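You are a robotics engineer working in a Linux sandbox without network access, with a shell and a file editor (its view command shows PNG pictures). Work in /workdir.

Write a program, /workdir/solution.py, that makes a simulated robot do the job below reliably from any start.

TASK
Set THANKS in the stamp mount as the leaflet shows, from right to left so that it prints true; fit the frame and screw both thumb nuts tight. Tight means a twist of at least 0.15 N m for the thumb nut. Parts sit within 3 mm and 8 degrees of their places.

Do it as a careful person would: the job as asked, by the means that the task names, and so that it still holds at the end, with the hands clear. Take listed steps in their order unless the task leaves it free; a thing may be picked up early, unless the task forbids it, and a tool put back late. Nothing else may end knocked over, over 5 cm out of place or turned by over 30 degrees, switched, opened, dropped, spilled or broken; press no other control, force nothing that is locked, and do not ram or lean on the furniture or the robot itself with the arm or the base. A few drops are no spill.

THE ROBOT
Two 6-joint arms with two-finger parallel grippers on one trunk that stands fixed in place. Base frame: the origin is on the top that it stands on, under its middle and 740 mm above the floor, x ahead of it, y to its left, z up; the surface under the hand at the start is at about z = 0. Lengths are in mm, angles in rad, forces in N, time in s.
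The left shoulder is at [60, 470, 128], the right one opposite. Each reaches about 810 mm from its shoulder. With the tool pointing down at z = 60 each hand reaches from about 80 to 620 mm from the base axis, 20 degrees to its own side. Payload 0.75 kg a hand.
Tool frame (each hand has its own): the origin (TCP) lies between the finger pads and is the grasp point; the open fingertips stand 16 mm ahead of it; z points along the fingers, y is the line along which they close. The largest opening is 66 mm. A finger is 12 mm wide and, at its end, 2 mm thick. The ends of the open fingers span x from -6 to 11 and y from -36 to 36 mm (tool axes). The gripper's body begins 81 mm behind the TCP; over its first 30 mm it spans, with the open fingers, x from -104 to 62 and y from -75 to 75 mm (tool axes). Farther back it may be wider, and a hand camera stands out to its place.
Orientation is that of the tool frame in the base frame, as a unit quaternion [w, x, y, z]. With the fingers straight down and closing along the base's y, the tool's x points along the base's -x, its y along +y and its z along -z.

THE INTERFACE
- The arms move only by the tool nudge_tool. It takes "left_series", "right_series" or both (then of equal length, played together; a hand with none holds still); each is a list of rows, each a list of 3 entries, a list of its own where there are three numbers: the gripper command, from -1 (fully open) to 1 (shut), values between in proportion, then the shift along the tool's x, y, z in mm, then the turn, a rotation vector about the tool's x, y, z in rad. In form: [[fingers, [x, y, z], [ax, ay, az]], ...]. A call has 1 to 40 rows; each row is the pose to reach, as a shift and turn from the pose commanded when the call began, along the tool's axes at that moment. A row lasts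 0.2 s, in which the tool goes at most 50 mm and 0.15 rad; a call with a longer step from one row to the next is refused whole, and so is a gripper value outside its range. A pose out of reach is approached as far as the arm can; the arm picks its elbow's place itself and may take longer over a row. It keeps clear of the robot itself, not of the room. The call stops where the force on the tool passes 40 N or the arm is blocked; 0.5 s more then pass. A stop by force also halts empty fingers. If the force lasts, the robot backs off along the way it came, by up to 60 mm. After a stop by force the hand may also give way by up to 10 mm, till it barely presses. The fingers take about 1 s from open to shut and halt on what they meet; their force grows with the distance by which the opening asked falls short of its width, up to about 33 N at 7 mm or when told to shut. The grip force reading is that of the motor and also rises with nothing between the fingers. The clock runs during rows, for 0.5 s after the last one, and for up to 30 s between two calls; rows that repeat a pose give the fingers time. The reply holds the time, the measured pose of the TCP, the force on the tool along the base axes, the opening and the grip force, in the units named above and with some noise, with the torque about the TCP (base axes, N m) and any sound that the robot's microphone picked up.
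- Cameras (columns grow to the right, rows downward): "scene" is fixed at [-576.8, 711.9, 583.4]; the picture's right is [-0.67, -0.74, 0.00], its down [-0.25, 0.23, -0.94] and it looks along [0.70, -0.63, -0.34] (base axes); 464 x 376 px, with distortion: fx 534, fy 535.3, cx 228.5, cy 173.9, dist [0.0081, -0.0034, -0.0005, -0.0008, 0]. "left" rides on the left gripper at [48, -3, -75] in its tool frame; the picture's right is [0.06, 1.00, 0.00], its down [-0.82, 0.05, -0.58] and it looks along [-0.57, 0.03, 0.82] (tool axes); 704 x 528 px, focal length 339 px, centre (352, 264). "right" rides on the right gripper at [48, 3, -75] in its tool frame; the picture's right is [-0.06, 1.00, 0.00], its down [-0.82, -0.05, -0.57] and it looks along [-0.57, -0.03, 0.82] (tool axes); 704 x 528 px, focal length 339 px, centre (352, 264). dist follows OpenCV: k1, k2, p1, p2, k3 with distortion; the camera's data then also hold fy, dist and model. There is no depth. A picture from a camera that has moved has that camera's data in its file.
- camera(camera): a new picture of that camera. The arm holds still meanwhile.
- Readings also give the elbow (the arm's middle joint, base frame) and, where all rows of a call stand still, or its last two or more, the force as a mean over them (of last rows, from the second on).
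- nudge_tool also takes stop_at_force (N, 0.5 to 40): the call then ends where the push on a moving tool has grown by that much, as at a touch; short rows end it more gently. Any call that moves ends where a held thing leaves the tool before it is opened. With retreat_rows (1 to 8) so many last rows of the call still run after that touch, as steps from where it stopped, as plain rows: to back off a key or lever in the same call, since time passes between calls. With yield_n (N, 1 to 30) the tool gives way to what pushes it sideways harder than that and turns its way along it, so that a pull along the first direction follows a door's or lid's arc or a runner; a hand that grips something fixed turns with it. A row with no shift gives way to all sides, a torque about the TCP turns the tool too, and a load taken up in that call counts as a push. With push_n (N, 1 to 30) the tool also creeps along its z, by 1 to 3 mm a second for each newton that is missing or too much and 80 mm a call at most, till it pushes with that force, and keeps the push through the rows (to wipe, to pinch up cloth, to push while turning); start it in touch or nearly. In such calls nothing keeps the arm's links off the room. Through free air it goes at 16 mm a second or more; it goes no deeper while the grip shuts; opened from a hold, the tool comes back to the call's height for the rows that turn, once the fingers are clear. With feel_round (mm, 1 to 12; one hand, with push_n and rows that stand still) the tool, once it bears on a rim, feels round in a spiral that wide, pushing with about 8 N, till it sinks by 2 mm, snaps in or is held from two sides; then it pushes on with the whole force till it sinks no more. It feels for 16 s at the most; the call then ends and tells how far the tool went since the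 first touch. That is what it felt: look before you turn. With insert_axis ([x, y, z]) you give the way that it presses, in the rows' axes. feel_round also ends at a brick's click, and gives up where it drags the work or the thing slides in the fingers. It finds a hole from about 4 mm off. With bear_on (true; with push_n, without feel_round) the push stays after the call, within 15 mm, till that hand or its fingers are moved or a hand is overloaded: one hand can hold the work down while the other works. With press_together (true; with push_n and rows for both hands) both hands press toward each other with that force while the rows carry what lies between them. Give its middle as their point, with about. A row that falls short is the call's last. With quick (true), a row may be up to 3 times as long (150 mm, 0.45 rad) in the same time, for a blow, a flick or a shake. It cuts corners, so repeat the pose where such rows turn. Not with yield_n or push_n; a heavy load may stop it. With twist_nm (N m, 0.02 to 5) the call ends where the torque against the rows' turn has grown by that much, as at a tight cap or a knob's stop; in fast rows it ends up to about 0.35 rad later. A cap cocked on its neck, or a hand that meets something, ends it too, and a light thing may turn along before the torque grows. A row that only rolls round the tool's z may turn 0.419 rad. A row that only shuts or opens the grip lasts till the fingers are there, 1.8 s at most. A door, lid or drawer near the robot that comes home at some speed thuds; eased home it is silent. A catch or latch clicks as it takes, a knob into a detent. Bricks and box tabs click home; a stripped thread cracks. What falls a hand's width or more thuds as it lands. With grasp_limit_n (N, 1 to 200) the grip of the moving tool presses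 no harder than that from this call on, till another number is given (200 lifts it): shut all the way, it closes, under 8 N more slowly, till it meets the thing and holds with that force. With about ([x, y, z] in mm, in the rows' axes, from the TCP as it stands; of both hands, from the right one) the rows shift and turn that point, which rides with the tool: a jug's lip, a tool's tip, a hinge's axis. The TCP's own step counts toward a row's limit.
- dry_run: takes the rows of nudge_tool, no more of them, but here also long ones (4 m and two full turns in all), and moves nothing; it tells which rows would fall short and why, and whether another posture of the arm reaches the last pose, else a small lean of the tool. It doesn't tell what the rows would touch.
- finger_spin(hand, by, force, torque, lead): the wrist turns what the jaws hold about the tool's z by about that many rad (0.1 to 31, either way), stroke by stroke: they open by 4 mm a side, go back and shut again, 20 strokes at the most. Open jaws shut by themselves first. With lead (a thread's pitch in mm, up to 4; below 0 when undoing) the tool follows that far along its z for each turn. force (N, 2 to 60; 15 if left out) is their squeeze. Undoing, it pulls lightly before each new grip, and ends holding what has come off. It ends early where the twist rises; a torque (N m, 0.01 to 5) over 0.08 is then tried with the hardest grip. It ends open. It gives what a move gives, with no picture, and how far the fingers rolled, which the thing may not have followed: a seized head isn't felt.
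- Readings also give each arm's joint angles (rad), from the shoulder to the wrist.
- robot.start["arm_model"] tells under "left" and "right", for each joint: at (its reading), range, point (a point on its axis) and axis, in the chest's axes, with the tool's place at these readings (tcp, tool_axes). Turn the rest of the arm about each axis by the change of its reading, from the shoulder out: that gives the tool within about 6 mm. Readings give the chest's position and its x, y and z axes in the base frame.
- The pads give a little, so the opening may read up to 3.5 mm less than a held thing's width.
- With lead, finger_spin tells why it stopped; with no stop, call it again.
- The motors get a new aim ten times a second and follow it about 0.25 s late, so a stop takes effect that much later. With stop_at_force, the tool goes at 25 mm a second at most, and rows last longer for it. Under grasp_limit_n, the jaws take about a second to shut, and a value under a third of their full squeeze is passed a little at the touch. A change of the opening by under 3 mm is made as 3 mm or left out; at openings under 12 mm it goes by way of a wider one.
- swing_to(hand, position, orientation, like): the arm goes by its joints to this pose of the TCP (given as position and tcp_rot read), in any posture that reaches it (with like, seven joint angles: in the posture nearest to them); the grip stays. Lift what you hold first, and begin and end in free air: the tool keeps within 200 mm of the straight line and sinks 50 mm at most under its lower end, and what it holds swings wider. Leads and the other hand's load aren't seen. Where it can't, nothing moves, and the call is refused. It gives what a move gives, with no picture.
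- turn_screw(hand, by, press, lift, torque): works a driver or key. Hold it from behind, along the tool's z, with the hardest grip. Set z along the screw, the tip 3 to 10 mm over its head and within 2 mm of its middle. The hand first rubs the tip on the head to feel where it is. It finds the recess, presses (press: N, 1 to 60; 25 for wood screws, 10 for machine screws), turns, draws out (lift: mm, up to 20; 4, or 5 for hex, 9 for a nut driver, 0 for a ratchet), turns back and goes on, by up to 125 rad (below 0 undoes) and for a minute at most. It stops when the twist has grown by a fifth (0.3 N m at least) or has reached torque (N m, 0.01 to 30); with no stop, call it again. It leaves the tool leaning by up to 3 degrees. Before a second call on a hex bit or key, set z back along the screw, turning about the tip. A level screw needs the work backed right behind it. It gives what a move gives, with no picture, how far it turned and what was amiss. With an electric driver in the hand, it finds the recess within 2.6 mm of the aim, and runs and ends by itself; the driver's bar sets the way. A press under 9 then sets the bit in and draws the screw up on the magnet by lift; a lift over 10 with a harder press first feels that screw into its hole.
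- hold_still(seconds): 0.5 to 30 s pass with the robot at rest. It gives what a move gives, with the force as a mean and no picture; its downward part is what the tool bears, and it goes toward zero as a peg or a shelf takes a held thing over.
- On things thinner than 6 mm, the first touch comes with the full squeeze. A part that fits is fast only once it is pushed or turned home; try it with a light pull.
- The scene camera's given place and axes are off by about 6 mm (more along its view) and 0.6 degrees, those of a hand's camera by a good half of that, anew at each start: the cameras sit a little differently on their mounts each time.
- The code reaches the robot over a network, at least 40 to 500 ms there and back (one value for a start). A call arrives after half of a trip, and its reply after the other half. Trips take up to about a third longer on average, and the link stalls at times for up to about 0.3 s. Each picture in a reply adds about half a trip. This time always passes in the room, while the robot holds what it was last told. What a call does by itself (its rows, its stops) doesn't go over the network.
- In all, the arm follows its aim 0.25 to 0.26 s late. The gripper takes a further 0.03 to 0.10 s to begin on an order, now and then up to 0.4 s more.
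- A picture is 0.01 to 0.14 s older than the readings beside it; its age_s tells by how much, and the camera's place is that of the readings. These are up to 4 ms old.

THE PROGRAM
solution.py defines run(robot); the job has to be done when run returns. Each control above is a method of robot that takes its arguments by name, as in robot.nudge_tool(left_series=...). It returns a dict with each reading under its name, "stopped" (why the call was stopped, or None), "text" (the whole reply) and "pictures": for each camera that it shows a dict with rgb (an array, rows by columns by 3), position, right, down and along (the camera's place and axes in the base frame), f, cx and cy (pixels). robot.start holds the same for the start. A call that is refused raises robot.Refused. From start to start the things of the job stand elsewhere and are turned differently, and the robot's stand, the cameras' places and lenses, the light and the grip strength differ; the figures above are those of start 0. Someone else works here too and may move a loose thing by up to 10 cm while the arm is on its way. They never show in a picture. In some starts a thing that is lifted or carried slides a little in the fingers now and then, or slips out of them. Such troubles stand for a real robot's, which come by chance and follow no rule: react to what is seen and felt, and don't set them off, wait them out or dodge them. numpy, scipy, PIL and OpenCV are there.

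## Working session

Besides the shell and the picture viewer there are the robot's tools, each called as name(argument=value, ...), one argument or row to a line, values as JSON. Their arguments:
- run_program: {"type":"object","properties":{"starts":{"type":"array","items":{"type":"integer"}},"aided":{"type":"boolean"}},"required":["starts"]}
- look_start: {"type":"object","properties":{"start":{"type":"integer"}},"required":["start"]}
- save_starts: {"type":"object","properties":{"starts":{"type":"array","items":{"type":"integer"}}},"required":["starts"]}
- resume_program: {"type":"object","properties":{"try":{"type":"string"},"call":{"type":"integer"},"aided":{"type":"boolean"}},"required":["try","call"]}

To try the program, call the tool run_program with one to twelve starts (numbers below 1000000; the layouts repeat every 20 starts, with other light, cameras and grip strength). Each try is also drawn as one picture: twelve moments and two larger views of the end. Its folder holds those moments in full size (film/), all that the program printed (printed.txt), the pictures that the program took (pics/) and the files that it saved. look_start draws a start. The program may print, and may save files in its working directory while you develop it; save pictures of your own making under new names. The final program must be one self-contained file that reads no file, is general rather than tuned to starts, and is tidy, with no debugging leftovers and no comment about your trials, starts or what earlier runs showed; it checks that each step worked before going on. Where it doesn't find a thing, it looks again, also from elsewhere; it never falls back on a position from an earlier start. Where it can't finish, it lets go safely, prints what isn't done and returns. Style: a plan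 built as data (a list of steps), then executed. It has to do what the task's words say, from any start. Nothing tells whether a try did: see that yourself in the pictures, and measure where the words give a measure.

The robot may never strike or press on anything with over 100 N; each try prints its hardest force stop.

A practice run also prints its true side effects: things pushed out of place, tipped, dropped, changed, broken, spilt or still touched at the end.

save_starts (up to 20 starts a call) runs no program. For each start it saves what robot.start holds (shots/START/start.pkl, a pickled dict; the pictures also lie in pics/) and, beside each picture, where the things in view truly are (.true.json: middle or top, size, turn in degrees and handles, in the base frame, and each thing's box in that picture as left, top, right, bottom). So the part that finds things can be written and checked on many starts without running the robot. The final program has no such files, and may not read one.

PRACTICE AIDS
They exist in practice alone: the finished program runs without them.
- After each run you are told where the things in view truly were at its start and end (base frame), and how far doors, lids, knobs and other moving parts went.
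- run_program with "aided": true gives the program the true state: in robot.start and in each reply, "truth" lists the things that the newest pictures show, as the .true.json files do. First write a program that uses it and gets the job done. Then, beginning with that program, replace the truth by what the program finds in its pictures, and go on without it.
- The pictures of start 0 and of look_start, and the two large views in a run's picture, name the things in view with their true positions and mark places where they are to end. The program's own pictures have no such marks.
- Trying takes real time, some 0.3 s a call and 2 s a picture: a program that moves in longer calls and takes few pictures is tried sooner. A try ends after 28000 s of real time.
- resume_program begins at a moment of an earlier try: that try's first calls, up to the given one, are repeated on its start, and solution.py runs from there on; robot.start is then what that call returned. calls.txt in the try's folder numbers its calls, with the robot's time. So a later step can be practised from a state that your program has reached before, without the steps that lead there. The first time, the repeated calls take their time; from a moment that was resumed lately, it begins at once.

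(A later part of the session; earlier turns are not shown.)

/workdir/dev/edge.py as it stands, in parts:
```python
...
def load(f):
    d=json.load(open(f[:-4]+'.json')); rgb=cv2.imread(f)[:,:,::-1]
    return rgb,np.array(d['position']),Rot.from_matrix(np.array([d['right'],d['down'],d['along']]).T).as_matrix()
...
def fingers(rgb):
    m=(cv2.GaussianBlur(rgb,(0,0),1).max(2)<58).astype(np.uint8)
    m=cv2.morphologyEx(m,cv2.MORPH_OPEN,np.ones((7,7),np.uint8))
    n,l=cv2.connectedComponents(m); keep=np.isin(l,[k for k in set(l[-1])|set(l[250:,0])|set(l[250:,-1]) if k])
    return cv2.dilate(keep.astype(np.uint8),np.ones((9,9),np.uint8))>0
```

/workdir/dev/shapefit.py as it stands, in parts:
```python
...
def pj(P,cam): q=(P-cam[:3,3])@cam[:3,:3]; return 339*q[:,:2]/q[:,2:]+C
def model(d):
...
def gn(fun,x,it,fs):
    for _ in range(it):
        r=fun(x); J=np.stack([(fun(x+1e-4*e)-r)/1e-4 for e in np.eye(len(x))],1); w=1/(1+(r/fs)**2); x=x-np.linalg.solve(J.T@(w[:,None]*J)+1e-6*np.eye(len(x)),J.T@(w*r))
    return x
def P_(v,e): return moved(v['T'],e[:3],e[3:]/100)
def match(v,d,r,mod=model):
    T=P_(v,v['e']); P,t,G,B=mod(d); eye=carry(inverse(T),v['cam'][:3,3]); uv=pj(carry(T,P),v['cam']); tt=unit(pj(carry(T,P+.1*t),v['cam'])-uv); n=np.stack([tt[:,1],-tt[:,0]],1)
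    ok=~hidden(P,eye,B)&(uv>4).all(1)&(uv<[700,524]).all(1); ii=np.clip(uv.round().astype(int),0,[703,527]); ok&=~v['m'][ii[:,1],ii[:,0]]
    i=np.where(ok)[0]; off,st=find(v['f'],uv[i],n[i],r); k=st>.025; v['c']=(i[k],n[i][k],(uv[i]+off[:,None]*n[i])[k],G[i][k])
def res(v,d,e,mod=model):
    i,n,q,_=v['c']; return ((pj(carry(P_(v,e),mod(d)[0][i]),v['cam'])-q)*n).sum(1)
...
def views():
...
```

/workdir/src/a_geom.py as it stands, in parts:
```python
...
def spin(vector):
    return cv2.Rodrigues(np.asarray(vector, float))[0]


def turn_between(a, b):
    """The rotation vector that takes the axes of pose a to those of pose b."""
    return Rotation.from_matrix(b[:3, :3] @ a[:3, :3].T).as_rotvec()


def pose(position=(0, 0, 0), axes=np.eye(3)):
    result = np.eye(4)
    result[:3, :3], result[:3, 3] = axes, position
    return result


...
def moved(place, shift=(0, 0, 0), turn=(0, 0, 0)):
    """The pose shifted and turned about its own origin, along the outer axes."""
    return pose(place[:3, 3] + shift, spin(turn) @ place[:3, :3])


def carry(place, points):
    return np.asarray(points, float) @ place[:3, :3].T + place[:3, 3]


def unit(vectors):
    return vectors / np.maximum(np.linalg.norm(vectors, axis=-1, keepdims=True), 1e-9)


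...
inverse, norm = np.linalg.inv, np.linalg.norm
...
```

View /workdir/dev/m1.png

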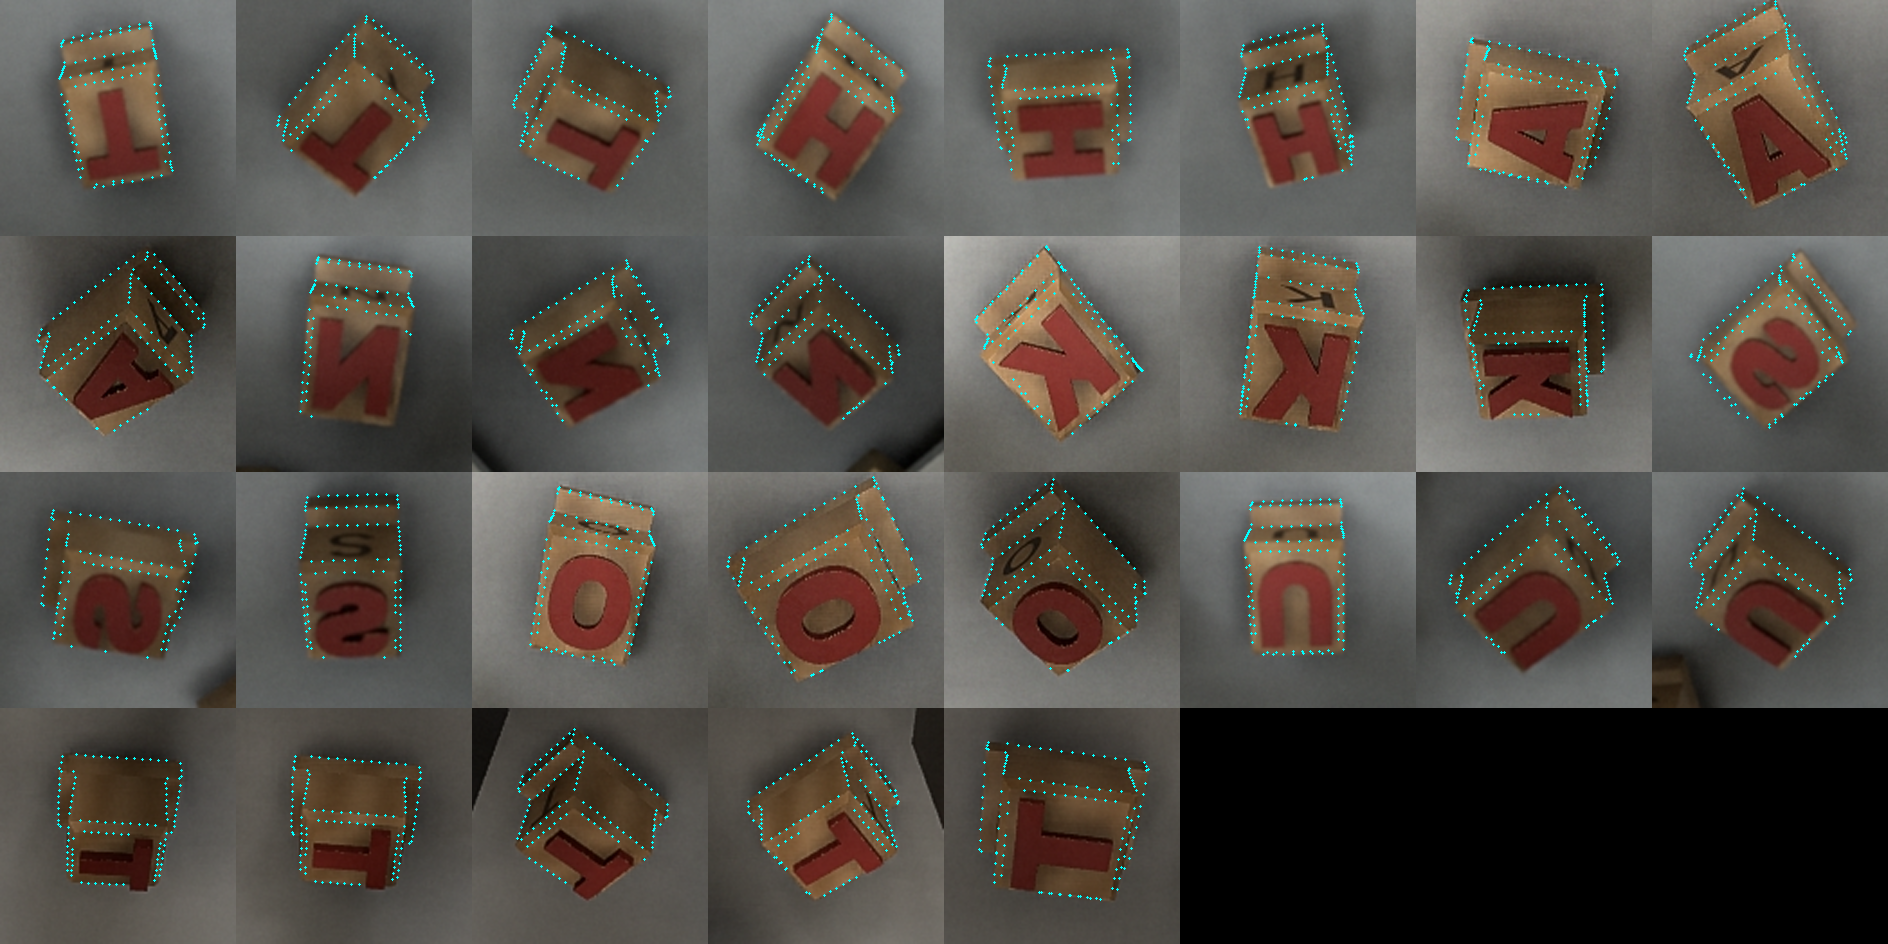

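```bash
cd /workdir; cat > dev/letters0.py <<'E'
from shapefit import *
V=views(); D,E=pickle.load(open('dev/blk.pkl','rb'))
for v,(T,e) in zip(V,E): v['T'],v['e']=T,e
g=np.arange(-12,12,0.1)+.05; X,Y=np.meshgrid(g,-g); rows=[]
for name in 'THANKSOU':
    r=[]
    for v in [v for v in V if v['name']==name][:3]:
        uv=pj(carry(P_(v,v['e']),np.stack([X,Y,0*X+26.5],-1).reshape(-1,3)),v['cam']).reshape(240,240,2).astype(np.float32)
        im=cv2.remap(v['rgb'],uv[...,0],uv[...,1],cv2.INTER_CUBIC); im=np.clip(im*1.6,0,255).astype(np.uint8)
        for k in range(0,240,20): im[k,::4]=255; im[::4,k]=255
        im[120,:]=0; im[:,120]=0
        r.append(im[:,:,::-1])
    rows.append(np.vstack(r))
cv2.imwrite('dev/m1.png',np.hstack(rows))
E
python3 dev/letters0.py
```

```text
(no output)
```

View /workdir/dev/m1.png

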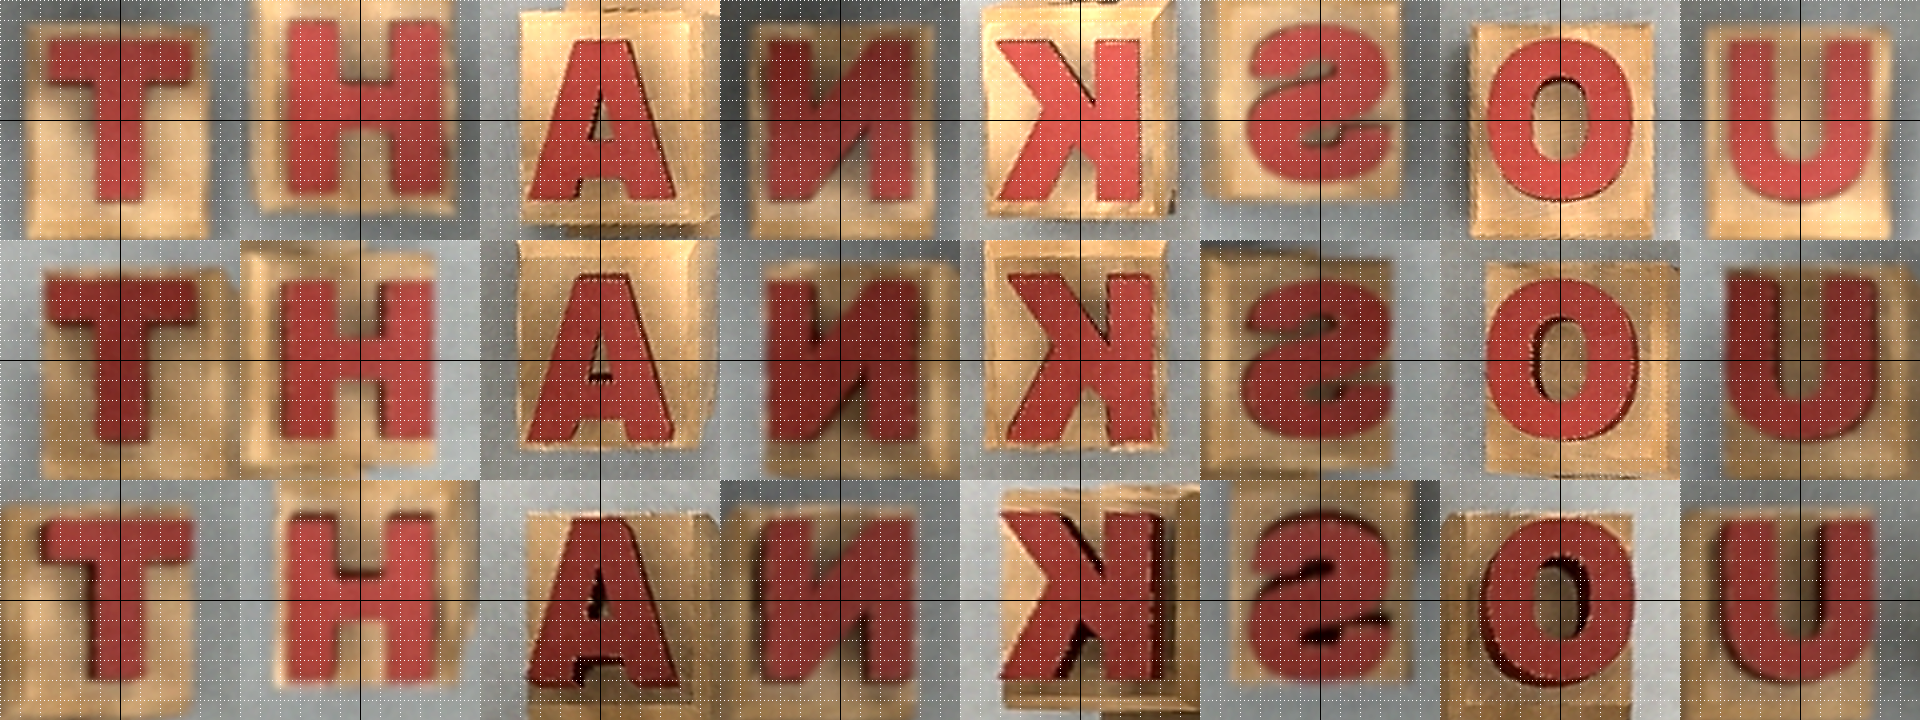

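```bash
cd /workdir; cat > dev/letters1.py <<'E'
from shapefit import *
import shapefit
V=views(); D,E=pickle.load(open('dev/blk.pkl','rb'))
for v,(T,e) in zip(V,E): v['T'],v['e']=T,e; v['m']=fingers(v['rgb'])
# CCW outer loops, CW holes
cw=lambda p:[q for q in p[::-1]]
LET=dict(
T=[cw([(-7.4,8),(7.4,8),(7.4,3.9),(2.25,3.9),(2.25,-8),(-2.25,-8),(-2.25,3.9),(-7.4,3.9)])],
H=[cw([(-7.3,8),(-2.6,8),(-2.6,2.2),(2.6,2.2),(2.6,8),(7.3,8),(7.3,-8),(2.6,-8),(2.6,-2),(-2.6,-2),(-2.6,-8),(-7.3,-8)])],
A=[cw([(-2.6,8),(2.6,8),(7.3,-8),(3,-8),(2.3,-5.8),(-2.3,-5.8),(-3,-8),(-7.3,-8)]),[(0,2.8),(1.3,-2.1),(-1.3,-2.1)]],
N=[cw([(-7.3,8),(-2.7,8),(-2.7,0.3),(3,8),(7.3,8),(7.3,-8),(2.7,-8),(2.7,-0.5),(-3,-8),(-7.3,-8)])],
K=[cw([(-7.3,8),(-2.2,8),(3,1.5),(3,8),(7.3,8),(7.3,-8),(3,-8),(3,-3.5),(1,-1.9),(-2.2,-8),(-7.3,-8),(-2.4,1)])])
g=np.arange(-12,12,0.1)+.05; X,Y=np.meshgrid(g,-g)
for name in 'SOU':
    acc=[]
    for v in [v for v in V if v['name']==name][(name=='S'):3]:
        uv=pj(carry(P_(v,v['e']),np.stack([X,Y,0*X+26.5],-1).reshape(-1,3)),v['cam']).reshape(240,240,2).astype(np.float32)
        f=v['f']; r=cv2.remap((f[...,0]+f[...,2])/2-f[...,1],uv[...,0],uv[...,1],cv2.INTER_CUBIC); acc.append(r/np.percentile(r,85))
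    m=(cv2.GaussianBlur(np.mean(acc,0),(0,0),2)>.5).astype(np.uint8); cs,hi=cv2.findContours(m,cv2.RETR_CCOMP,cv2.CHAIN_APPROX_NONE); LET[name]=[]
    for c,h in zip(cs,hi[0]):
        if len(c)<40: continue
        p=cv2.approxPolyDP(c,2.5,True)[:,0]; p=np.stack([g[p[:,0]],-g[p[:,1]]],1); a=cv2.contourArea(p.astype(np.float32),True)
        LET[name].append(p if (a>0)==(h[3]<0) else p[::-1])
LET={k:[np.array(p,float) for p in L] for k,L in LET.items()}
CNT={k:[np.maximum(1,(norm(np.roll(p,-1,0)-p,axis=1)/1.3).astype(int)) for p in L] for k,L in LET.items()}
D['lz']=26.5
def ink(L,name,d):
    P=[];T=[]
    for p,c in zip(L,CNT[name]):
        for a,b,n in zip(p,np.roll(p,-1,0),c): P.append(a+((np.arange(n)+1)/(n+1))[:,None]*(b-a)); T.append(np.tile(unit(b-a),(n,1)))
    P=np.vstack(P);T=np.vstack(T); z=np.ones((len(P),1)); return np.c_[P,z*d['lz']],np.c_[P,z*d['tz']],np.c_[T,0*z]
def mk(v,L=None):
    def mod(d):
        P,T,G,B=model(d); hi,lo,t=ink(L or LET[v['name']],v['name'],d); return np.vstack([P,np.where(v['near'][:,None],lo,hi)]),np.vstack([T,t]),np.r_[G,10+v['near']],B
    return mod
def rematch(v,r):
    hi,lo,t=ink(LET[v['name']],v['name'],D); eye=carry(inverse(P_(v,v['e'])),v['cam'][:3,3]); v['near']=((eye-hi)*np.c_[t[:,1],-t[:,0],0*t[:,0]]).sum(1)>0; match(v,D,r,mk(v))
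for v in V:
    best=None; e1=v['e'].copy()
    for dz in (0,4,8):
      for d in ((0,0),(0,1.5),(0,-1.5),(1.5,0),(-1.5,0)):
        e0=e1.copy(); e0[3:5]={'left':(1.3,-2.7),'right':(1,-1.5),'r0':(3.6,-1.3)}[v['h']]; w=carry(v['T'],[0,0,28])-v['cam'][:3,3]; e0[:3]+=w/w[2]*dz+np.r_[d,0]; v['e']=e0.copy()
        if dz and not (v['name']=='H'): continue
        for r in(4,3,2): rematch(v,r); m=mk(v); v['e']=gn(lambda e:np.r_[res(v,D,e,m),(e-e0)*[.05,.05,.1,.5,.5,.03]],v['e'],2,r/4)
        s=(abs(res(v,D,v['e'],m))<.5).sum()
        if best is None or s>best[0]: best=(s,v['e'].copy())
    v['e']=best[1]
free=list(D)
for it in range(6):
    H=np.zeros((len(free)+6*len(V),)*2);gg=np.zeros(len(H));a=[]
    for k,v in enumerate(V):
        rematch(v,2); m=mk(v); rr=res(v,D,v['e'],m); a.append(rr)
        J=np.stack([(res(v,{**D,n:D[n]+1e-4},v['e'],m)-rr)/1e-4 for n in free]+[(res(v,D,v['e']+1e-4*e,m)-rr)/1e-4 for e in np.eye(6)],1)
        w=1/(1+(rr/.3)**2); ix=np.r_[np.arange(len(free)),len(free)+6*k+np.arange(6)]; H[np.ix_(ix,ix)]+=J.T@(w[:,None]*J); gg[ix]+=J.T@(w*rr)
    d=-np.linalg.solve(H+1e-3*np.eye(len(H)),gg)
    for n,x in zip(free,d): D[n]+=x
    for k,v in enumerate(V): v['e']=v['e']+d[len(free)+6*k:][:6]
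    print({k:round(float(x),2) for k,x in D.items()},np.median(abs(np.concatenate(a))).round(3))
    if it in(1,3):
      for name,L in LET.items():
        W=[v for v in V if v['name']==name]; x0=np.vstack(L).ravel(); un=lambda x:np.split(x.reshape(-1,2),np.cumsum([len(p) for p in L])[:-1])
        for v in W: rematch(v,2)
        fun=lambda x:np.concatenate([res(v,D,v['e'],mk(v,un(x)))[v['c'][3]>=10] for v in W]+[(x-x0)*.6]); LET[name]=un(gn(fun,x0,2,.4))
for v in V: rematch(v,2); print(v['name'],v['h'],v['e'].round(1),np.median(abs(res(v,D,v['e'],mk(v)))).round(2))
for g in range(12):
    r=np.concatenate([res(v,D,v['e'],mk(v))[v['c'][3]==g] for v in V]); print('  group',g,len(r),np.median(r).round(2),np.median(abs(r)).round(2))
for k,L in LET.items(): print(k,[(p*10).round().astype(int).ravel().tolist() for p in L])
im=np.zeros((240,240*8,3),np.uint8)
for i,(k,L) in enumerate(LET.items()): cv2.fillPoly(im,[(p*[10,-10]+[120+240*i,120]).round().astype(np.int32) for p in L],(60,60,220))
cv2.imwrite('dev/m1.png',im)
E
time python3 dev/letters1.py
```

```text
{'by': 11.02, 'fz': 6.4, 'bz': 22.24, 'c': 1.31, 'cx': 1.03, 'tz': 24.41, 'lz': 26.66} 0.199
{'by': 11.02, 'fz': 6.4, 'bz': 22.21, 'c': 1.31, 'cx': 1.03, 'tz': 24.38, 'lz': 26.72} 0.184
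{'by': 11.02, 'fz': 6.41, 'bz': 22.21, 'c': 1.31, 'cx': 1.03, 'tz': 24.39, 'lz': 26.75} 0.146
{'by': 11.02, 'fz': 6.41, 'bz': 22.21, 'c': 1.31, 'cx': 1.04, 'tz': 24.39, 'lz': 26.77} 0.143
{'by': 11.02, 'fz': 6.41, 'bz': 22.21, 'c': 1.31, 'cx': 1.04, 'tz': 24.39, 'lz': 26.78} 0.14
{'by': 11.02, 'fz': 6.41, 'bz': 22.21, 'c': 1.31, 'cx': 1.04, 'tz': 24.39, 'lz': 26.78} 0.138
T right [ 1.2 -0.2 -6.6  0.9 -1.7 -8.4] 0.21
T right [ 1.6  3.2 -7.1  0.7 -1.5 -8.4] 0.19
T right [ 1.6 -4.6 -6.5  0.9 -1.9 -8.2] 0.17
H right [ 4.  -0.4 -7.5 -1.1 -4.  -8.9] 0.22
H right [ 3.8  3.6 -7.8  0.1 -1.7 -9.1] 0.12
H right [ 3.5 -4.8 -7.8  0.5 -1.1 -9. ] 0.24
A left [ 0.4 -0.5  3.4  2.  -2.7 -6.3] 0.11
A left [ 0.3 -0.9  3.4  1.1 -2.4 -6.3] 0.1
A left [ 0.   0.   3.5  2.5 -2.9 -6.5] 0.09
N right [ 2.2  0.6 -5.4  2.5 -0.2 -9.7] 0.15
N right [ 2.5  3.7 -6.   2.2 -0.4 -9.8] 0.21
N right [ 2.5 -3.  -6.4  3.2 -0.  -9.2] 0.22
K left [ 1.8 -0.6  3.   1.  -4.  -7.4] 0.14
K left [ 1.5 -0.9  3.2 -0.1 -2.8 -7.7] 0.1
K left [ 1.4 -0.4  3.6  1.  -3.2 -7.7] 0.1
S right [  4.1  -1.6  -5.5   0.1  -2.3 -10. ] 0.55
S right [ 3.3  3.8 -6.8  1.  -1.3 -8.4] 0.14
S right [ 3.3 -4.4 -6.4  1.3 -0.6 -8.7] 0.19
O left [ 0.9  0.4  2.5  1.6 -3.4 -6.2] 0.09
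O left [ 0.7  0.2  2.9  0.8 -3.2 -6.7] 0.11
O left [ 0.8  0.6  3.   1.7 -3.1 -6.6] 0.1
U right [ 3.3  0.1 -5.8  2.  -1.6 -8.4] 0.18
U right [ 3.5  4.  -6.7  1.4 -1.6 -9. ] 0.19
U right [ 3.1 -4.3 -5.9  1.4 -1.2 -9.3] 0.17
T r0 [ 2.1 -1.   4.1  3.4 -1.4  1.6] 0.11
T r0 [ 2.   0.6  3.   3.6 -1.4  1.4] 0.12
T r0 [ 2.5  0.6  3.1  3.7 -1.6  1.4] 0.1
T r0 [ 2.   0.8  2.9  3.7 -1.1  1.4] 0.09
T r0 [ 2.1  1.1  2.5  4.6 -0.8  1.3] 0.1
  group 0 462 0.01 0.12
  group 1 301 -0.01 0.12
  group 2 468 0.01 0.15
  group 3 438 0.01 0.27
  group 4 539 0.03 0.19
  group 5 416 0.01 0.29
  group 6 170 -0.08 0.26
  group 7 227 -0.02 0.17
  group 8 522 -0.02 0.15
  group 9 165 -0.01 0.16
  group 10 786 -0.01 0.09
  group 11 646 -0.01 0.09
T [[-73, 39, -24, 38, -24, -80, 24, -80, 24, 40, 72, 38, 72, 80, -73, 80]]
H [[-73, -80, -26, -79, -25, -20, 25, -19, 26, -81, 73, -80, 72, 80, 26, 79, 25, 21, -26, 23, -26, 79, -73, 80]]
A [[-73, -81, -28, -81, -21, -58, 23, -58, 30, -80, 73, -80, 25, 81, -25, 80], [0, 33, 15, -21, -12, -21]]
N [[-73, -80, -32, -79, 27, -8, 31, -80, 72, -80, 72, 81, 33, 82, -30, 1, -30, 81, -72, 80]]
K [[-24, 13, -73, -81, -22, -81, 6, -25, 28, -41, 30, -81, 73, -80, 73, 80, 29, 80, 29, 13, -18, 80, -72, 80]]
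S [[40, 73, 6, 80, -19, 78, -50, 69, -64, 53, -68, 37, -59, 27, -29, 29, -10, 43, 6, 43, 12, 43, 4, 26, -44, 12, -66, -1, -72, -20, -71, -35, -65, -53, -52, -70, -20, -80, 19, -78, 48, -73, 64, -56, 72, -41, 70, -33, 64, -27, 19, -23, 62, 1, 70, 21, 68, 41, 66, 55, 53, 64], [30, -20, 21, -34, 7, -40, -9, -44, -20, -31, -8, -27, 15, -22]]
O [[-25, 79, -49, 66, -66, 44, -73, 9, -70, -32, -54, -60, -34, -74, -8, -81, 29, -77, 56, -60, 70, -32, 73, 7, 68, 38, 56, 59, 34, 76, 7, 81], [-1, 44, 13, 40, 25, 28, 29, 15, 26, -27, 17, -37, 6, -42, -14, -39, -25, -27, -28, -13, -27, 14, -24, 30, -14, 39]]
U [[-72, 79, -72, 67, -73, -25, -61, -58, -37, -74, -14, -80, 20, -79, 38, -72, 55, -63, 66, -45, 72, -27, 72, 59, 71, 75, 62, 80, 33, 80, 26, 77, 25, 68, 25, -23, 14, -35, 6, -42, -7, -41, -20, -32, -26, -21, -27, 70, -27, 78, -34, 80]]
real	0m36.711s
user	0m37.829s
sys	0m0.696s
```

View /workdir/dev/m1.png

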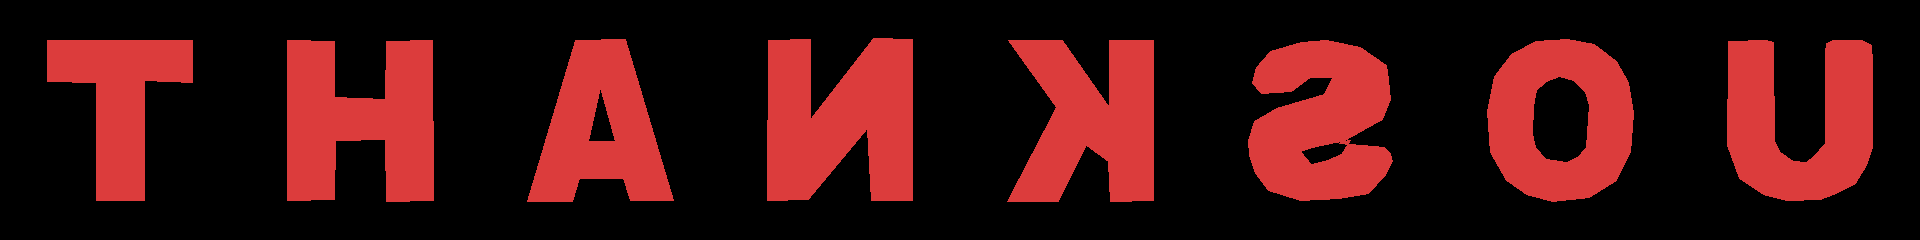

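```bash
cd /workdir
cat > src/b_shapes.py <<'E'


# ---------------------------------------------------------------- the things, as edges that a camera can see

def line(a, b, step, side=(0, 0, 0)):
    """Points along an edge, with its direction and the side from which it shows (zero: any)."""
    a, b = np.array(a, float), np.array(b, float)
    count = max(1, int(norm(b - a) / step))
    points = a + np.arange(1, count + 1)[:, None] / (count + 1) * (b - a)
    return points, np.tile(unit(b - a), (count, 1)), np.tile(np.array(side, float), (count, 1))


def loop(corners, z, step, shows=0):
    """A level, anticlockwise outline; with shows 1 only its near walls count, with -1 only its far ones."""
    return [line((*a, z), (*b, z), step, shows * np.array([b[1] - a[1], a[0] - b[0], 0]))
            for a, b in zip(corners, np.roll(corners, -1, axis=0))]


def oblong(x, y):
    return np.array([(-x, -y), (x, -y), (x, y), (-x, y)])


def ring(radius, count, middle=(0, 0)):
    angles = np.arange(count) * 2 * np.pi / count
    return middle + radius / np.cos(np.pi / count) * np.stack([np.cos(angles), np.sin(angles)], axis=1)


def posts(corners, low, high, step):
    return [line((*corner, low), (*corner, high), step) for corner in corners]


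def box(x, y, low, high):
    return (-x, -y, low), (x, y, high)


class Shape:
    """Edges in a thing's own axes, and the solid boxes that hide some of them."""

    def __init__(self, edges, solids=()):
        self.points, self.tangents, self.sides = (np.vstack(part) for part in zip(*edges))
        self.solids = np.array(solids, float).reshape(-1, 2, 3)

    def shown(self, eye):
        return ((self.sides * (eye - self.points)).sum(1) >= 0) & ~self.hides(self.points, eye, -0.1)

    def hides(self, points, eye, margin):
        rays = (eye - points + 1e-6)[:, None]
        a = (self.solids[:, 0] - margin - points[:, None]) / rays
        b = (self.solids[:, 1] + margin - points[:, None]) / rays
        enter, leave = np.minimum(a, b).max(2), np.maximum(a, b).min(2)
        return ((enter < leave) & (leave > 0) & (enter < 1)).any(1)


# Outlines of the raised letters as seen from above, in tenths of a mm; a letter's top points along its block's y.
LETTERS = {name: [np.reshape(part, (-1, 2)) / 10 for part in parts] for name, parts in {
    "T": [[-73, 39, -24, 39, -24, -80, 24, -80, 24, 39, 73, 39, 73, 80, -73, 80]],
    "H": [[-73, -80, -26, -80, -26, -20, 26, -20, 26, -80, 73, -80, 73, 80, 26, 80, 26, 22, -26, 22, -26, 80, -73, 80]],
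    "A": [[-73, -80, -29, -80, -22, -58, 22, -58, 29, -80, 73, -80, 25, 80, -25, 80], [0, 33, 14, -21, -14, -21]],
    "N": [[-73, -80, -32, -80, 29, -4, 29, -80, 73, -80, 73, 80, 32, 80, -29, 4, -29, 80, -73, 80]],
    "K": [[-24, 13, -73, -80, -22, -80, 7, -24, 29, -43, 29, -80, 73, -80, 73, 80, 29, 80, 29, 13, -19, 80, -73, 80]],
    "S": [[40, 73, 5, 80, -22, 78, -50, 68, -64, 52, -69, 29, -27, 27, -14, 41, 6, 44, 20, 36, 6, 25, -44, 12,
           -66, -3, -73, -27, -66, -53, -48, -72, -15, -80, 20, -79, 48, -71, 66, -53, 73, -26, 29, -23, 17, -38,
           -6, -43, -23, -33, -10, -23, 38, -11, 61, 3, 70, 25, 64, 54]],
    "O": [[-22, 79, -50, 66, -67, 41, -73, 0, -67, -41, -50, -66, -22, -79, 22, -79, 50, -66, 67, -41, 73, 0,
           67, 41, 50, 66, 22, 79], [0, 43, 16, 38, 27, 20, 27, -20, 16, -38, 0, -43, -16, -38, -27, -20, -27, 20, -16, 38]],
    "U": [[-73, 80, -73, -25, -61, -58, -38, -74, 0, -81, 38, -74, 61, -58, 73, -25, 73, 80, 26, 80, 26, -22,
           17, -36, 0, -42, -17, -36, -26, -22, -26, 80]],
}.items()}
LETTER_TOP = 28.4
BLOCK_WIDTH = 19.0
MOUNT_TOP, RECESS_FLOOR, RECESS_END = 25.2, 17.7, 57.9
STUD_Y, STUD_TOP = 92.0, 40.1
FRAME_THICKNESS, NUT_HEIGHT = 4.0, 11.0


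def block_shape(outlines):
    foot, body = oblong(9.5, 15), oblong(9.5, 11)
    edges = loop(foot, 1.6, 2) + loop(foot, 8, 2)[::2] + loop(body, 23.8, 2.5) + loop(oblong(8.5, 9.7), 26, 2.5)
    edges += posts(foot, 1.6, 8, 2) + posts(body, 8, 23.8, 2)
    edges += [line((*a, 8), (*b, 8), 1.5) for a, b in zip(foot, body)]
    for outline in outlines:
        edges += loop(outline, LETTER_TOP, 1.3, -1) + loop(outline, 26, 1.3, 1)
    return Shape(edges, [box(9.5, 15, 1.6, 8), box(9.5, 11, 1.6, 23.8), box(8.5, 9.7, 1.6, 26)])


def mount_shape(with_plate):
    recess = oblong(15.5, RECESS_END)
    edges = loop(oblong(25, 108), MOUNT_TOP, 3) + loop(recess, MOUNT_TOP, 2.5) + loop(recess, RECESS_FLOOR, 4)
    solids = [box(40, 133, 0, 9.4), box(25, 108, 0, RECESS_FLOOR),
              ((-25, -108, 0), (-15.5, 108, MOUNT_TOP)), ((15.5, -108, 0), (25, 108, MOUNT_TOP)),
              ((-25, -108, 0), (25, -RECESS_END, MOUNT_TOP)), ((-25, RECESS_END, 0), (25, 108, MOUNT_TOP))]
    if with_plate:
        edges += loop(oblong(40, 133), 9.4, 4) + loop(oblong(40, 133), 0, 6)
        for screw in oblong(25, 121):
            edges += loop(ring(3.6, 8, screw), 10.4, 9)
    return Shape(edges, solids)


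def frame_shape():
    top = FRAME_THICKNESS
    edges = loop(oblong(21, 106), top, 3) + loop(oblong(12, 58), top, 3) + loop(oblong(21, 106), 0, 6, 1)
    for y in (-STUD_Y, STUD_Y):
        edges += loop(ring(4, 12, (0, y)), top, 9)
    return Shape(edges, [box(21, 106, 0, top - 0.3)])


def nut_shape():
    return Shape(loop(ring(12.6, 48), NUT_HEIGHT, 9) + loop(ring(3.2, 20), NUT_HEIGHT, 9) + loop(ring(12.8, 48), 0, 9, 1))


def finger_shape(opening):
    """The straight edges of both fingers' silhouettes, in the tool's axes."""
    edges = [((-2.0, 0, 14.7), (-23.0, 5.9, -42.4)), ((-0.9, -0.15, 15.87), (7.2, -0.05, 16.24)),
             ((8.6, 2.6, 14.7), (16.0, 19.4, -23.1))]
    return Shape([line(*(np.add(ends, (0, opening / 2, 0)) * (1, side, 1)), step)
                  for side in (-1, 1) for ends, step in zip(edges, (1.7, 0.8, 1.4))])


FINGER_HULLS = [[(-1.5, 0, 16), (8.3, 0, 16.3), (8.4, 2.4, 15.5), (17.5, 22.7, -30.5), (17.5, 4.9, -30.5),
                 (-27, 7, -53), (-27, 45, -53)],
                [(26, 16, -39), (26, 70, -39), (-10, 16, -60), (-10, 70, -60)]]
SHAPES = {name: block_shape(outlines) for name, outlines in LETTERS.items()}
SHAPES.update(frame=frame_shape(), nut=nut_shape(), mount=mount_shape(True), body=mount_shape(False))
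E
cat > src/c_sight.py <<'E'


# ---------------------------------------------------------------- fitting shapes to pictures

def solve(residuals, start, rounds, robust=0, scale=1.0):
    """Gauss-Newton steps; the first robust residuals lose weight beyond scale. Gives the solution and its information."""
    x = np.array(start, float)
    for _ in range(rounds):
        r = residuals(x)
        jacobian = np.stack([(residuals(x + 1e-5 * e) - r) / 1e-5 for e in np.eye(len(x))], axis=1)
        weights = np.r_[1 / (1 + (r[:robust] / scale) ** 2), np.ones(len(r) - robust)]
        information = jacobian.T @ (weights[:, None] * jacobian)
        x -= np.linalg.solve(information, jacobian.T @ (weights * r))
    return x, information


def sample(image, pixels):
    pixels = pixels.astype(np.float32)
    return cv2.remap(image, pixels[..., 0], pixels[..., 1], cv2.INTER_CUBIC, borderMode=cv2.BORDER_REPLICATE)


def edge_field(image, blur):
    """The thin edges of a picture, each as the cosine and sine of twice its normal's angle, spread by blur."""
    gx, gy = (cv2.Sobel(image, cv2.CV_32F, *order) for order in ((1, 0), (0, 1)))
    strongest = (gx ** 2 + gy ** 2).argmax(2)[..., None]
    light = cv2.GaussianBlur(image.mean(2), (0, 0), 2) + 20
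    gx, gy = (np.take_along_axis(g, strongest, 2)[..., 0] / light for g in (gx, gy))
    edges = cv2.Canny((gx * 1000).astype(np.int16), (gy * 1000).astype(np.int16), 120, 240, L2gradient=True) > 0
    angle = 2 * np.arctan2(gy, gx)
    return cv2.GaussianBlur(np.dstack([np.cos(angle), np.sin(angle)]) * edges[..., None], (0, 0), blur) * blur * 2.5


class Fit:
    """Where a shape was found, and how many of its edge points in sight lie on edges of the picture."""

    def __init__(self, place, hits, in_sight, information):
        self.place, self.hits, self.share, self.information = place, hits, hits / max(in_sight, 1), information

    def sound(self, share=0.6, hits=30):
        return self.share >= share and self.hits >= hits


class View:
    """One picture of a hand's camera, and the joints with which it was taken."""

    def __init__(self, hand, picture, joints, opening):
        self.hand, self.joints, self.opening = hand, joints, opening
        self.image = cv2.GaussianBlur(picture["rgb"].astype(np.float32), (0, 0), 0.7)
        self.focal, self.centre = picture["f"], np.array([picture["cx"], picture["cy"]]) - 0.5
        self.covers = []
        self.update()

    def update(self):
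        """Takes over the hand's newest calibration."""
        self.tool = self.hand.true_pose(self.joints)
        self.camera = self.tool @ self.hand.eye
        fingers = np.zeros(self.image.shape[:2], np.uint8)
        for side, hull in itertools.product((-1, 1), FINGER_HULLS):
            corners = self.project(carry(self.tool, np.add(hull, (0, self.opening / 2, 0)) * (1, side, 1)))
            cv2.fillConvexPoly(fingers, cv2.convexHull(corners.round().astype(np.int32)), 1)
        self.free = cv2.dilate(fingers, np.ones((7, 7), np.uint8)) == 0
        self.free[:3] = self.free[-3:] = self.free[:, :3] = self.free[:, -3:] = False

    def project(self, points):
        local = (points - self.camera[:3, 3]) @ self.camera[:3, :3]
        return self.focal * local[..., :2] / np.maximum(local[..., 2:], 1) + self.centre

    def ground(self, pixel, z):
        ray = self.camera[:3, :3] @ np.r_[(pixel - self.centre) / self.focal, 1]
        return self.camera[:3, 3] + ray * (z - self.camera[2, 3]) / min(ray[2], -1e-3)

    def index(self, pixels):
        limit = np.array(self.free.shape[::-1]) - 1
        whole = np.clip(pixels.round(), 0, limit).astype(int)
        return whole[..., 1], whole[..., 0]

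    def sees(self, points):
        return self.free[self.index(self.project(points))]

    def outline(self, shape, place):
        """The shape's points that face the camera and that no other thing hides, with their pixels and normals."""
        eye = self.camera[:3, 3]
        shown = shape.shown(carry(inverse(place), eye))
        for cover, where in self.covers:
            if cover is not shape:
                shown &= ~cover.hides(carry(inverse(where) @ place, shape.points), carry(inverse(where), eye), 0.8)
        points = shape.points[shown]
        pixels = self.project(carry(place, points))
        along = unit(self.project(carry(place, points + 0.1 * shape.tangents[shown])) - pixels)
        return points, pixels, along[:, ::-1] * (1, -1)

    def nearest_edges(self, pixels, normals, reach):
        """How far along each normal the best edge lies, and whether there is one."""
        steps = np.arange(-reach - 1, reach + 1.01, 0.5)
        across = pixels[:, None] + steps[:, None] * normals[:, None]
        along = (normals[:, ::-1] * (1, -1))[:, None]
        profile = sum(sample(self.image, across + k * along) for k in (-1.5, 0, 1.5)) / 3
        slope = norm(profile[:, 2:] - profile[:, :-2], axis=2) / (profile.mean((1, 2))[:, None] + 20)
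        before, here, after = slope[:, :-2], slope[:, 1:-1], slope[:, 2:]
        steps = steps[2:-2]
        merit = here * (here >= np.maximum(before, after)) * (here > 0.03) * np.exp(-(steps / reach) ** 2)
        best = np.arange(len(pixels)), merit.argmax(1)
        bend = np.minimum(before[best] - 2 * here[best] + after[best], -1e-9)
        return steps[best[1]] + 0.25 * (before[best] - after[best]) / bend, merit[best] > 0

    def refine(self, shape, guess, slack, reaches=(5, 3, 2), axes=np.eye(3), masked=True):
        """Draws the shape onto the nearest edges. slack: how far off the guess may be, in shift and turn along axes."""
        def placed(x):
            return moved(guess, axes @ x[:3], axes @ x[3:])

        x = np.zeros(6)
        for reach in reaches:
            points, pixels, normals = self.outline(shape, placed(x))
            inside = self.free[self.index(pixels)] if masked else (abs(pixels - self.centre) < self.centre - 3).all(1)
            if inside.sum() < 12:
                return Fit(guess, 0, 0, None)
            offsets, found = self.nearest_edges(pixels[inside], normals[inside], reach)
            points, pixels, normals = (part[inside][found] for part in (points, pixels, normals))
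            targets = pixels + offsets[found, None] * normals

            def misses(x):
                return ((self.project(carry(placed(x), points)) - targets) * normals).sum(1)

            noise = 0.3 * reach
            x, information = solve(lambda x: np.r_[misses(x) / noise, x / slack], x, 2, len(points), 0.7)
        return Fit(placed(x), int((abs(misses(x)) < 0.7).sum()), int(inside.sum()), information)

    def search(self, shape, guess, offsets, blur, slack, axes=np.eye(3), masked=True):
        """Tries the guess shifted and turned by each row of offsets, and refines the most promising ones."""
        points, _, normals = self.outline(shape, guess)
        if len(points) < 12:
            return Fit(guess, 0, 0, None)
        points, normals = (part[::len(points) // 150 + 1] for part in (points, normals))
        field = edge_field(self.image, blur) * (self.free[..., None] if masked else 1)
        wanted = np.stack([normals[:, 0] ** 2 - normals[:, 1] ** 2, 2 * normals.prod(1)], axis=1)
        shifts, turns = offsets[:, :3] @ axes.T, offsets[:, 3:] @ axes.T
        arms = points @ guess[:3, :3].T
        scores = []
        for rows in np.array_split(np.arange(len(offsets)), len(offsets) // 2000 + 1):
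            turned = arms @ Rotation.from_rotvec(turns[rows]).as_matrix().transpose(0, 2, 1)
            pixels = self.project(turned + guess[:3, 3] + shifts[rows, None])
            scores.append((field[self.index(pixels)] * wanted).sum((1, 2)))
        starts = [moved(guess, shifts[k], turns[k]) for k in np.argsort(-np.concatenate(scores))[:6]]
        fits = [self.refine(shape, start, slack, (2 * blur + 1, blur + 1, 2, 2), axes, masked) for start in starts]
        return max(fits, key=lambda fit: fit.hits)
E
cat > src/d_hand.py <<'E'


# ---------------------------------------------------------------- the hands

JOINTS = [0, 1, 3, 4, 5, 6]
WIDEST = 66.0
ROW_TIME = 0.2
# How far each joint's command leads it when it turns down or up, to begin with; the hand keeps this up to date.
FRICTION = np.array([[-3, -27, -5, -3, -5, -3], [3, 9, 7, 3, 3, 3]]) / 1000


class Hand:
    """One arm with its gripper and camera. Poses are true ones: the readings, corrected by the calibration."""

    def __init__(self, robot, name):
        self.robot, self.name = robot, name
        start = robot.start
        model = start["arm_model"][name]
        chest = pose(start["chest position"], np.transpose(start["chest axes"]))
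        self.zero, self.limits = np.array(model["at"])[JOINTS], np.array(model["range"])[JOINTS]
        self.pivots = carry(chest, model["point"])[JOINTS]
        self.axes = unit(np.array(model["axis"])[JOINTS] @ chest[:3, :3].T)
        self.rest = chest @ pose(model["tcp"], Rotation.from_matrix(np.transpose(model["tool_axes"])).as_matrix())
        self.offsets = np.zeros(6)
        self.read(start)
        self.aim = self.forward(self.joints)
        self.given_eye = inverse(self.aim) @ self.camera_pose(start["pictures"][name])
        self.eye = self.given_eye
        self.lead, self.rising = FRICTION.copy(), np.ones(6, int)
        self.grip = -1.0

    @staticmethod
    def camera_pose(picture):
        axes = np.transpose([picture["right"], picture["down"], picture["along"]])
        return pose(picture["position"], Rotation.from_matrix(axes).as_matrix())

    def read(self, reply):
        w, x, y, z = reply[self.name + "_tcp_rot"]
        reading = pose(reply[self.name + "_position"], Rotation.from_quat([x, y, z, w]).as_matrix())
        self.joints = self.backward(reading, np.array(reply[self.name + "_joint angles"])[JOINTS])
        self.opening = reply[self.name + "_width"]

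    def chain(self, joints):
        """The tool's pose, and each joint's axis and a point on it."""
        place, axes, pivots = np.eye(4), [], []
        for axis, pivot, angle in zip(self.axes, self.pivots, joints - self.zero):
            axes.append(place[:3, :3] @ axis)
            pivots.append(carry(place, pivot))
            turn = spin(axis * angle)
            place = place @ pose(pivot - turn @ pivot, turn)
        return place @ self.rest, np.array(axes), np.array(pivots)

    def forward(self, joints):
        return self.chain(joints)[0]

    def backward(self, goal, joints):
        joints = joints.copy()
        for _ in range(40):
            place, axes, pivots = self.chain(joints)
            jacobian = np.vstack([np.cross(axes, place[:3, 3] - pivots).T, axes.T * 200])
            error = np.r_[goal[:3, 3] - place[:3, 3], turn_between(place, goal) * 200]
            if norm(error) < 0.005:
                break
            step = np.linalg.solve(jacobian.T @ jacobian + 4 * np.eye(6), jacobian.T @ error)
            joints += step / max(1, abs(step).max() / 0.4)
        return joints

    def true_pose(self, joints):
        return self.forward(joints + self.offsets)

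    @property
    def tool(self):
        return self.true_pose(self.joints)

    def joints_for(self, goal):
        """The readings with which the tool truly stands at goal."""
        place = self.forward(self.zero)
        seed = self.zero.copy()
        bearing = [np.arctan2(*(p[:2, 3] - self.pivots[0, :2])[::-1]) for p in (place, goal)]
        seed[0] += (bearing[1] - bearing[0]) * self.axes[0, 2]
        roll = turn_between(self.forward(seed), goal) @ self.chain(seed)[1][5]
        seed[5] += roll
        joints = self.backward(goal, seed) - self.offsets
        joints[5] = (joints[5] + np.pi) % (2 * np.pi) - np.pi
        return joints

    def reaches(self, goal):
        joints = self.joints_for(goal)
        inside = (joints > self.limits[:, 0] + 0.06).all() and (joints < self.limits[:, 1] - 0.06).all()
        _, _, pivots = self.chain(joints)
        stretch = norm(pivots[4] - pivots[1]) / (norm(pivots[2] - pivots[1]) + norm(pivots[4] - pivots[2]))
        return inside and stretch < 0.96 and norm(self.true_pose(joints) - goal) < 0.1

    def look(self):
        picture = self.robot.camera(camera=self.name)["pictures"][self.name]
        self.joints = self.backward(self.camera_pose(picture) @ inverse(self.given_eye), self.joints)
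        return View(self, picture, self.joints, self.opening)
E
python3 - <<'E'
import pickle,numpy as np
st=pickle.load(open('/workdir/shots/0/start.pkl','rb'))
print(st.keys()); 
for h in('left','right'):
    for k,v in st['arm_model'][h].items(): print(h,k,np.round(v,3).tolist())
print({k:v for k,v in st['pictures']['left'].items() if k!='rgb'})
E
grep -n -i "short\|reach" /workdir/runs/*/printed.txt | head
```

```text
dict_keys(['stopped', 'text', 'time_s', 'left_position', 'left_tcp_rot', 'left_ft_force', 'left_moment', 'left_width', 'left_grasp_force', 'left_joint angles', 'left_elbow', 'right_position', 'right_tcp_rot', 'right_ft_force', 'right_moment', 'right_width', 'right_grasp_force', 'right_joint angles', 'right_elbow', 'chest position', 'chest axes', 'pictures', 'arm_model'])
left at [0.914, 0.342, 0.0, 1.145, -0.0, 1.669, 0.912]
left range [[-3.054, 3.054], [-1.815, 1.222], [0.0, 0.0], [0.035, 3.107], [-3.054, 3.054], [-1.833, 2.199], [-3.054, 3.054]]
left point [[60.0, 470.0, -48.0], [60.0, 470.0, 0.0], [60.0, 470.0, 0.0], [155.7, 345.9, 262.7], [277.5, 188.1, 279.4], [338.4, 109.2, 287.8], [337.4, 110.5, 183.0]]
left axis [[0.0, 0.0, -1.0], [0.792, 0.611, 0.0], [0.0, 0.0, 0.0], [0.792, 0.611, 0.0], [-0.609, 0.789, -0.084], [0.792, 0.611, 0.0], [0.009, -0.012, 1.0]]Traceback (most recent call last):
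  File "<stdin>", line 5, in <module>
    return _wrapfunc(a, 'round', decimals=decimals, out=out)
    return _wrapit(obj, method, *args, **kwds)
    result = getattr(arr, method)(*args, **kwds)
numpy._core._exceptions._UFuncOutputCastingError: Cannot cast ufunc 'multiply' output from dtype('float64') to dtype('bool') with casting rule 'same_kind'
```

```bash
cd /workdir; python3 - <<'E'
import pickle,numpy as np
st=pickle.load(open('/workdir/shots/0/start.pkl','rb'))
for h in('left','right'):
    for k,v in st['arm_model'][h].items(): print(h,k,v)
print({k:v for k,v in st['pictures']['left'].items() if k!='rgb'})
L=pickle.load(open('runs/002_start0/log.pkl','rb'))
n=0
for k,kw,rep in L:
    if 'short' in rep.get('text',''): print(rep['text']); n+=1
    if n>1: break
E
grep -n -i "dry\|lean" /workdir/runs/*/printed.txt | head -20 | cut -c1-400
```

```text
left at [0.91368, 0.34208, 0.0, 1.14511, -0.00017, 1.66906, 0.91211]
left range [[-3.05433, 3.05433], [-1.81514, 1.22173], [0.0, 0.0], [0.03491, 3.10669], [-3.05433, 3.05433], [-1.8326, 2.19911], [-3.05433, 3.05433]]
left point [[60.0, 470.0, -48.0], [60.0, 470.0, 0.0], [60.0, 470.0, 0.0], [155.7, 345.9, 262.7], [277.5, 188.1, 279.4], [338.4, 109.2, 287.8], [337.4, 110.5, 183.0]]
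left axis [[0.0, 0.0, -1.0], [0.7917, 0.6109, 0.0], [0.0, 0.0, 0.0], [0.7917, 0.6109, 0.0], [-0.6088, 0.7889, -0.0836], [0.7917, 0.6109, 0.0001], [0.0088, -0.0116, 0.9999]]
left slides [False, False, False, False, False, False, False]
left tcp [336.7, 111.6, 88.0]
left tool_axes [[-1.0, 0.0006, 0.008], [0.0007, 0.9999, 0.0116], [-0.008, 0.0116, -0.9999]]
right at [0.8765, 0.13265, 0.0, 1.30812, -0.00087, 1.71147, 0.87581]
right range [[-3.05433, 3.05433], [-1.81514, 1.22173], [0.0, 0.0], [0.03491, 3.10669], [-3.05433, 3.05433], [-1.8326, 2.19911], [-3.05433, 3.05433]]
right point [[60.0, -470.0, -48.0], [60.0, -470.0, 0.0], [60.0, -470.0, 0.0], [123.2, -394.1, 289.5], [250.0, -241.7, 315.5], [313.5, -165.5, 328.4], [312.8, -166.4, 223.7]]
right axis [[0.0, 0.0, 1.0], [-0.7685, 0.6398, 0.0], [0.0, 0.0, 0.0], [-0.7685, 0.6398, 0.0], [0.6344, 0.762, 0.1297], [-0.7685, 0.6399, -0.0009], [-0.0061, -0.0087, -0.9999]]
right slides [False, False, False, False, False, False, False]
right tcp [312.3, -167.3, 128.7]
right tool_axes [[-1.0, 0.0002, 0.0053], [0.0001, 1.0, -0.0087], [-0.0053, -0.0087, -0.9999]]
{'position': array([289.4, 108.5, 291. ]), 'right': array([-0.0596,  0.9982,  0.0117]), 'down': array([0.8215, 0.0424, 0.5686]), 'along': array([ 0.567 ,  0.0435, -0.8226]), 'f': 339.0, 'cx': 352.0, 'cy': 264.0, 'age_s': 0.037}
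time_s: 11.3
left_position: [252.6, 329.3, 248.0]
left_tcp_rot: [-0.002, 0.001, 1.0, -0.002]
left_ft_force: [3.4, -2.8, 1.9]
left_moment: [-0.05, -0.2, 0.01]
left_width: 66.0
left_grasp_force: 0.1
left_joint angles: [0.627, -0.396, 0.0, 1.899, 0.005, 1.639, 0.625]
left_elbow: [11.2, 506.0, 428.1]
right_position: [480.6, -7.0, 143.1]
right_tcp_rot: [0.219, -0.003, 0.976, -0.005]
right_ft_force: [-3.2, -4.7, 0.2]
right_moment: [0.08, 0.06, 0.05]
right_width: 66.0
right_grasp_force: 0.0
right_joint angles: [0.946, 1.026, 0.0, 0.237, -0.36, 1.614, 0.874]
right_elbow: [227.9, -236.9, 233.1]
right hand out of reach, approached as far as the arm can: row 1 (row 1: the arm is stretched; short by 9.0 mm and 0.0 rad)
right joints allow a turn about the tool's z of: [2.094, -3.84]
chest position: [0.1, 0.1, 128.1]
chest axes: [[1.0, 0.0, 0.0], [0.0, 1.0, 0.0], [0.0, 0.0, 1.0]]
time_s: 16.1
left_position: [252.5, 329.7, 248.3]
left_tcp_rot: [-0.002, 0.001, 1.0, -0.002]
left_ft_force: [3.1, -3.0, 1.0]
left_moment: [0.0, -0.14, 0.05]
left_width: 66.0
left_grasp_force: 0.1
left_joint angles: [0.627, -0.396, 0.0, 1.901, 0.005, 1.641, 0.625]
left_elbow: [11.2, 506.0, 428.1]
right_position: [518.8, -86.7, 238.3]
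right_tcp_rot: [0.227, 0.001, 0.974, 0.005]
right_ft_force: [-4.4, -4.1, -1.1]
right_moment: [0.21, -0.15, 0.12]
right_width: 66.0
right_grasp_force: 0.0
right_joint angles: [0.801, 0.85, 0.0, 0.251, -0.321, 1.698, 0.707]
right_elbow: [244.0, -279.9, 281.1]
right hand out of reach, approached as far as the arm can: row 2 (row 2: the arm is stretched; short by 9.0 mm and 0.0 rad)
right joints allow a turn about the tool's z of: [2.269, -3.665]
chest position: [0.1, 0.1, 128.1]
chest axes: [[1.0, 0.0, 0.0], [0.0, 1.0, 0.0], [0.0, 0.0, 1.0]]
```

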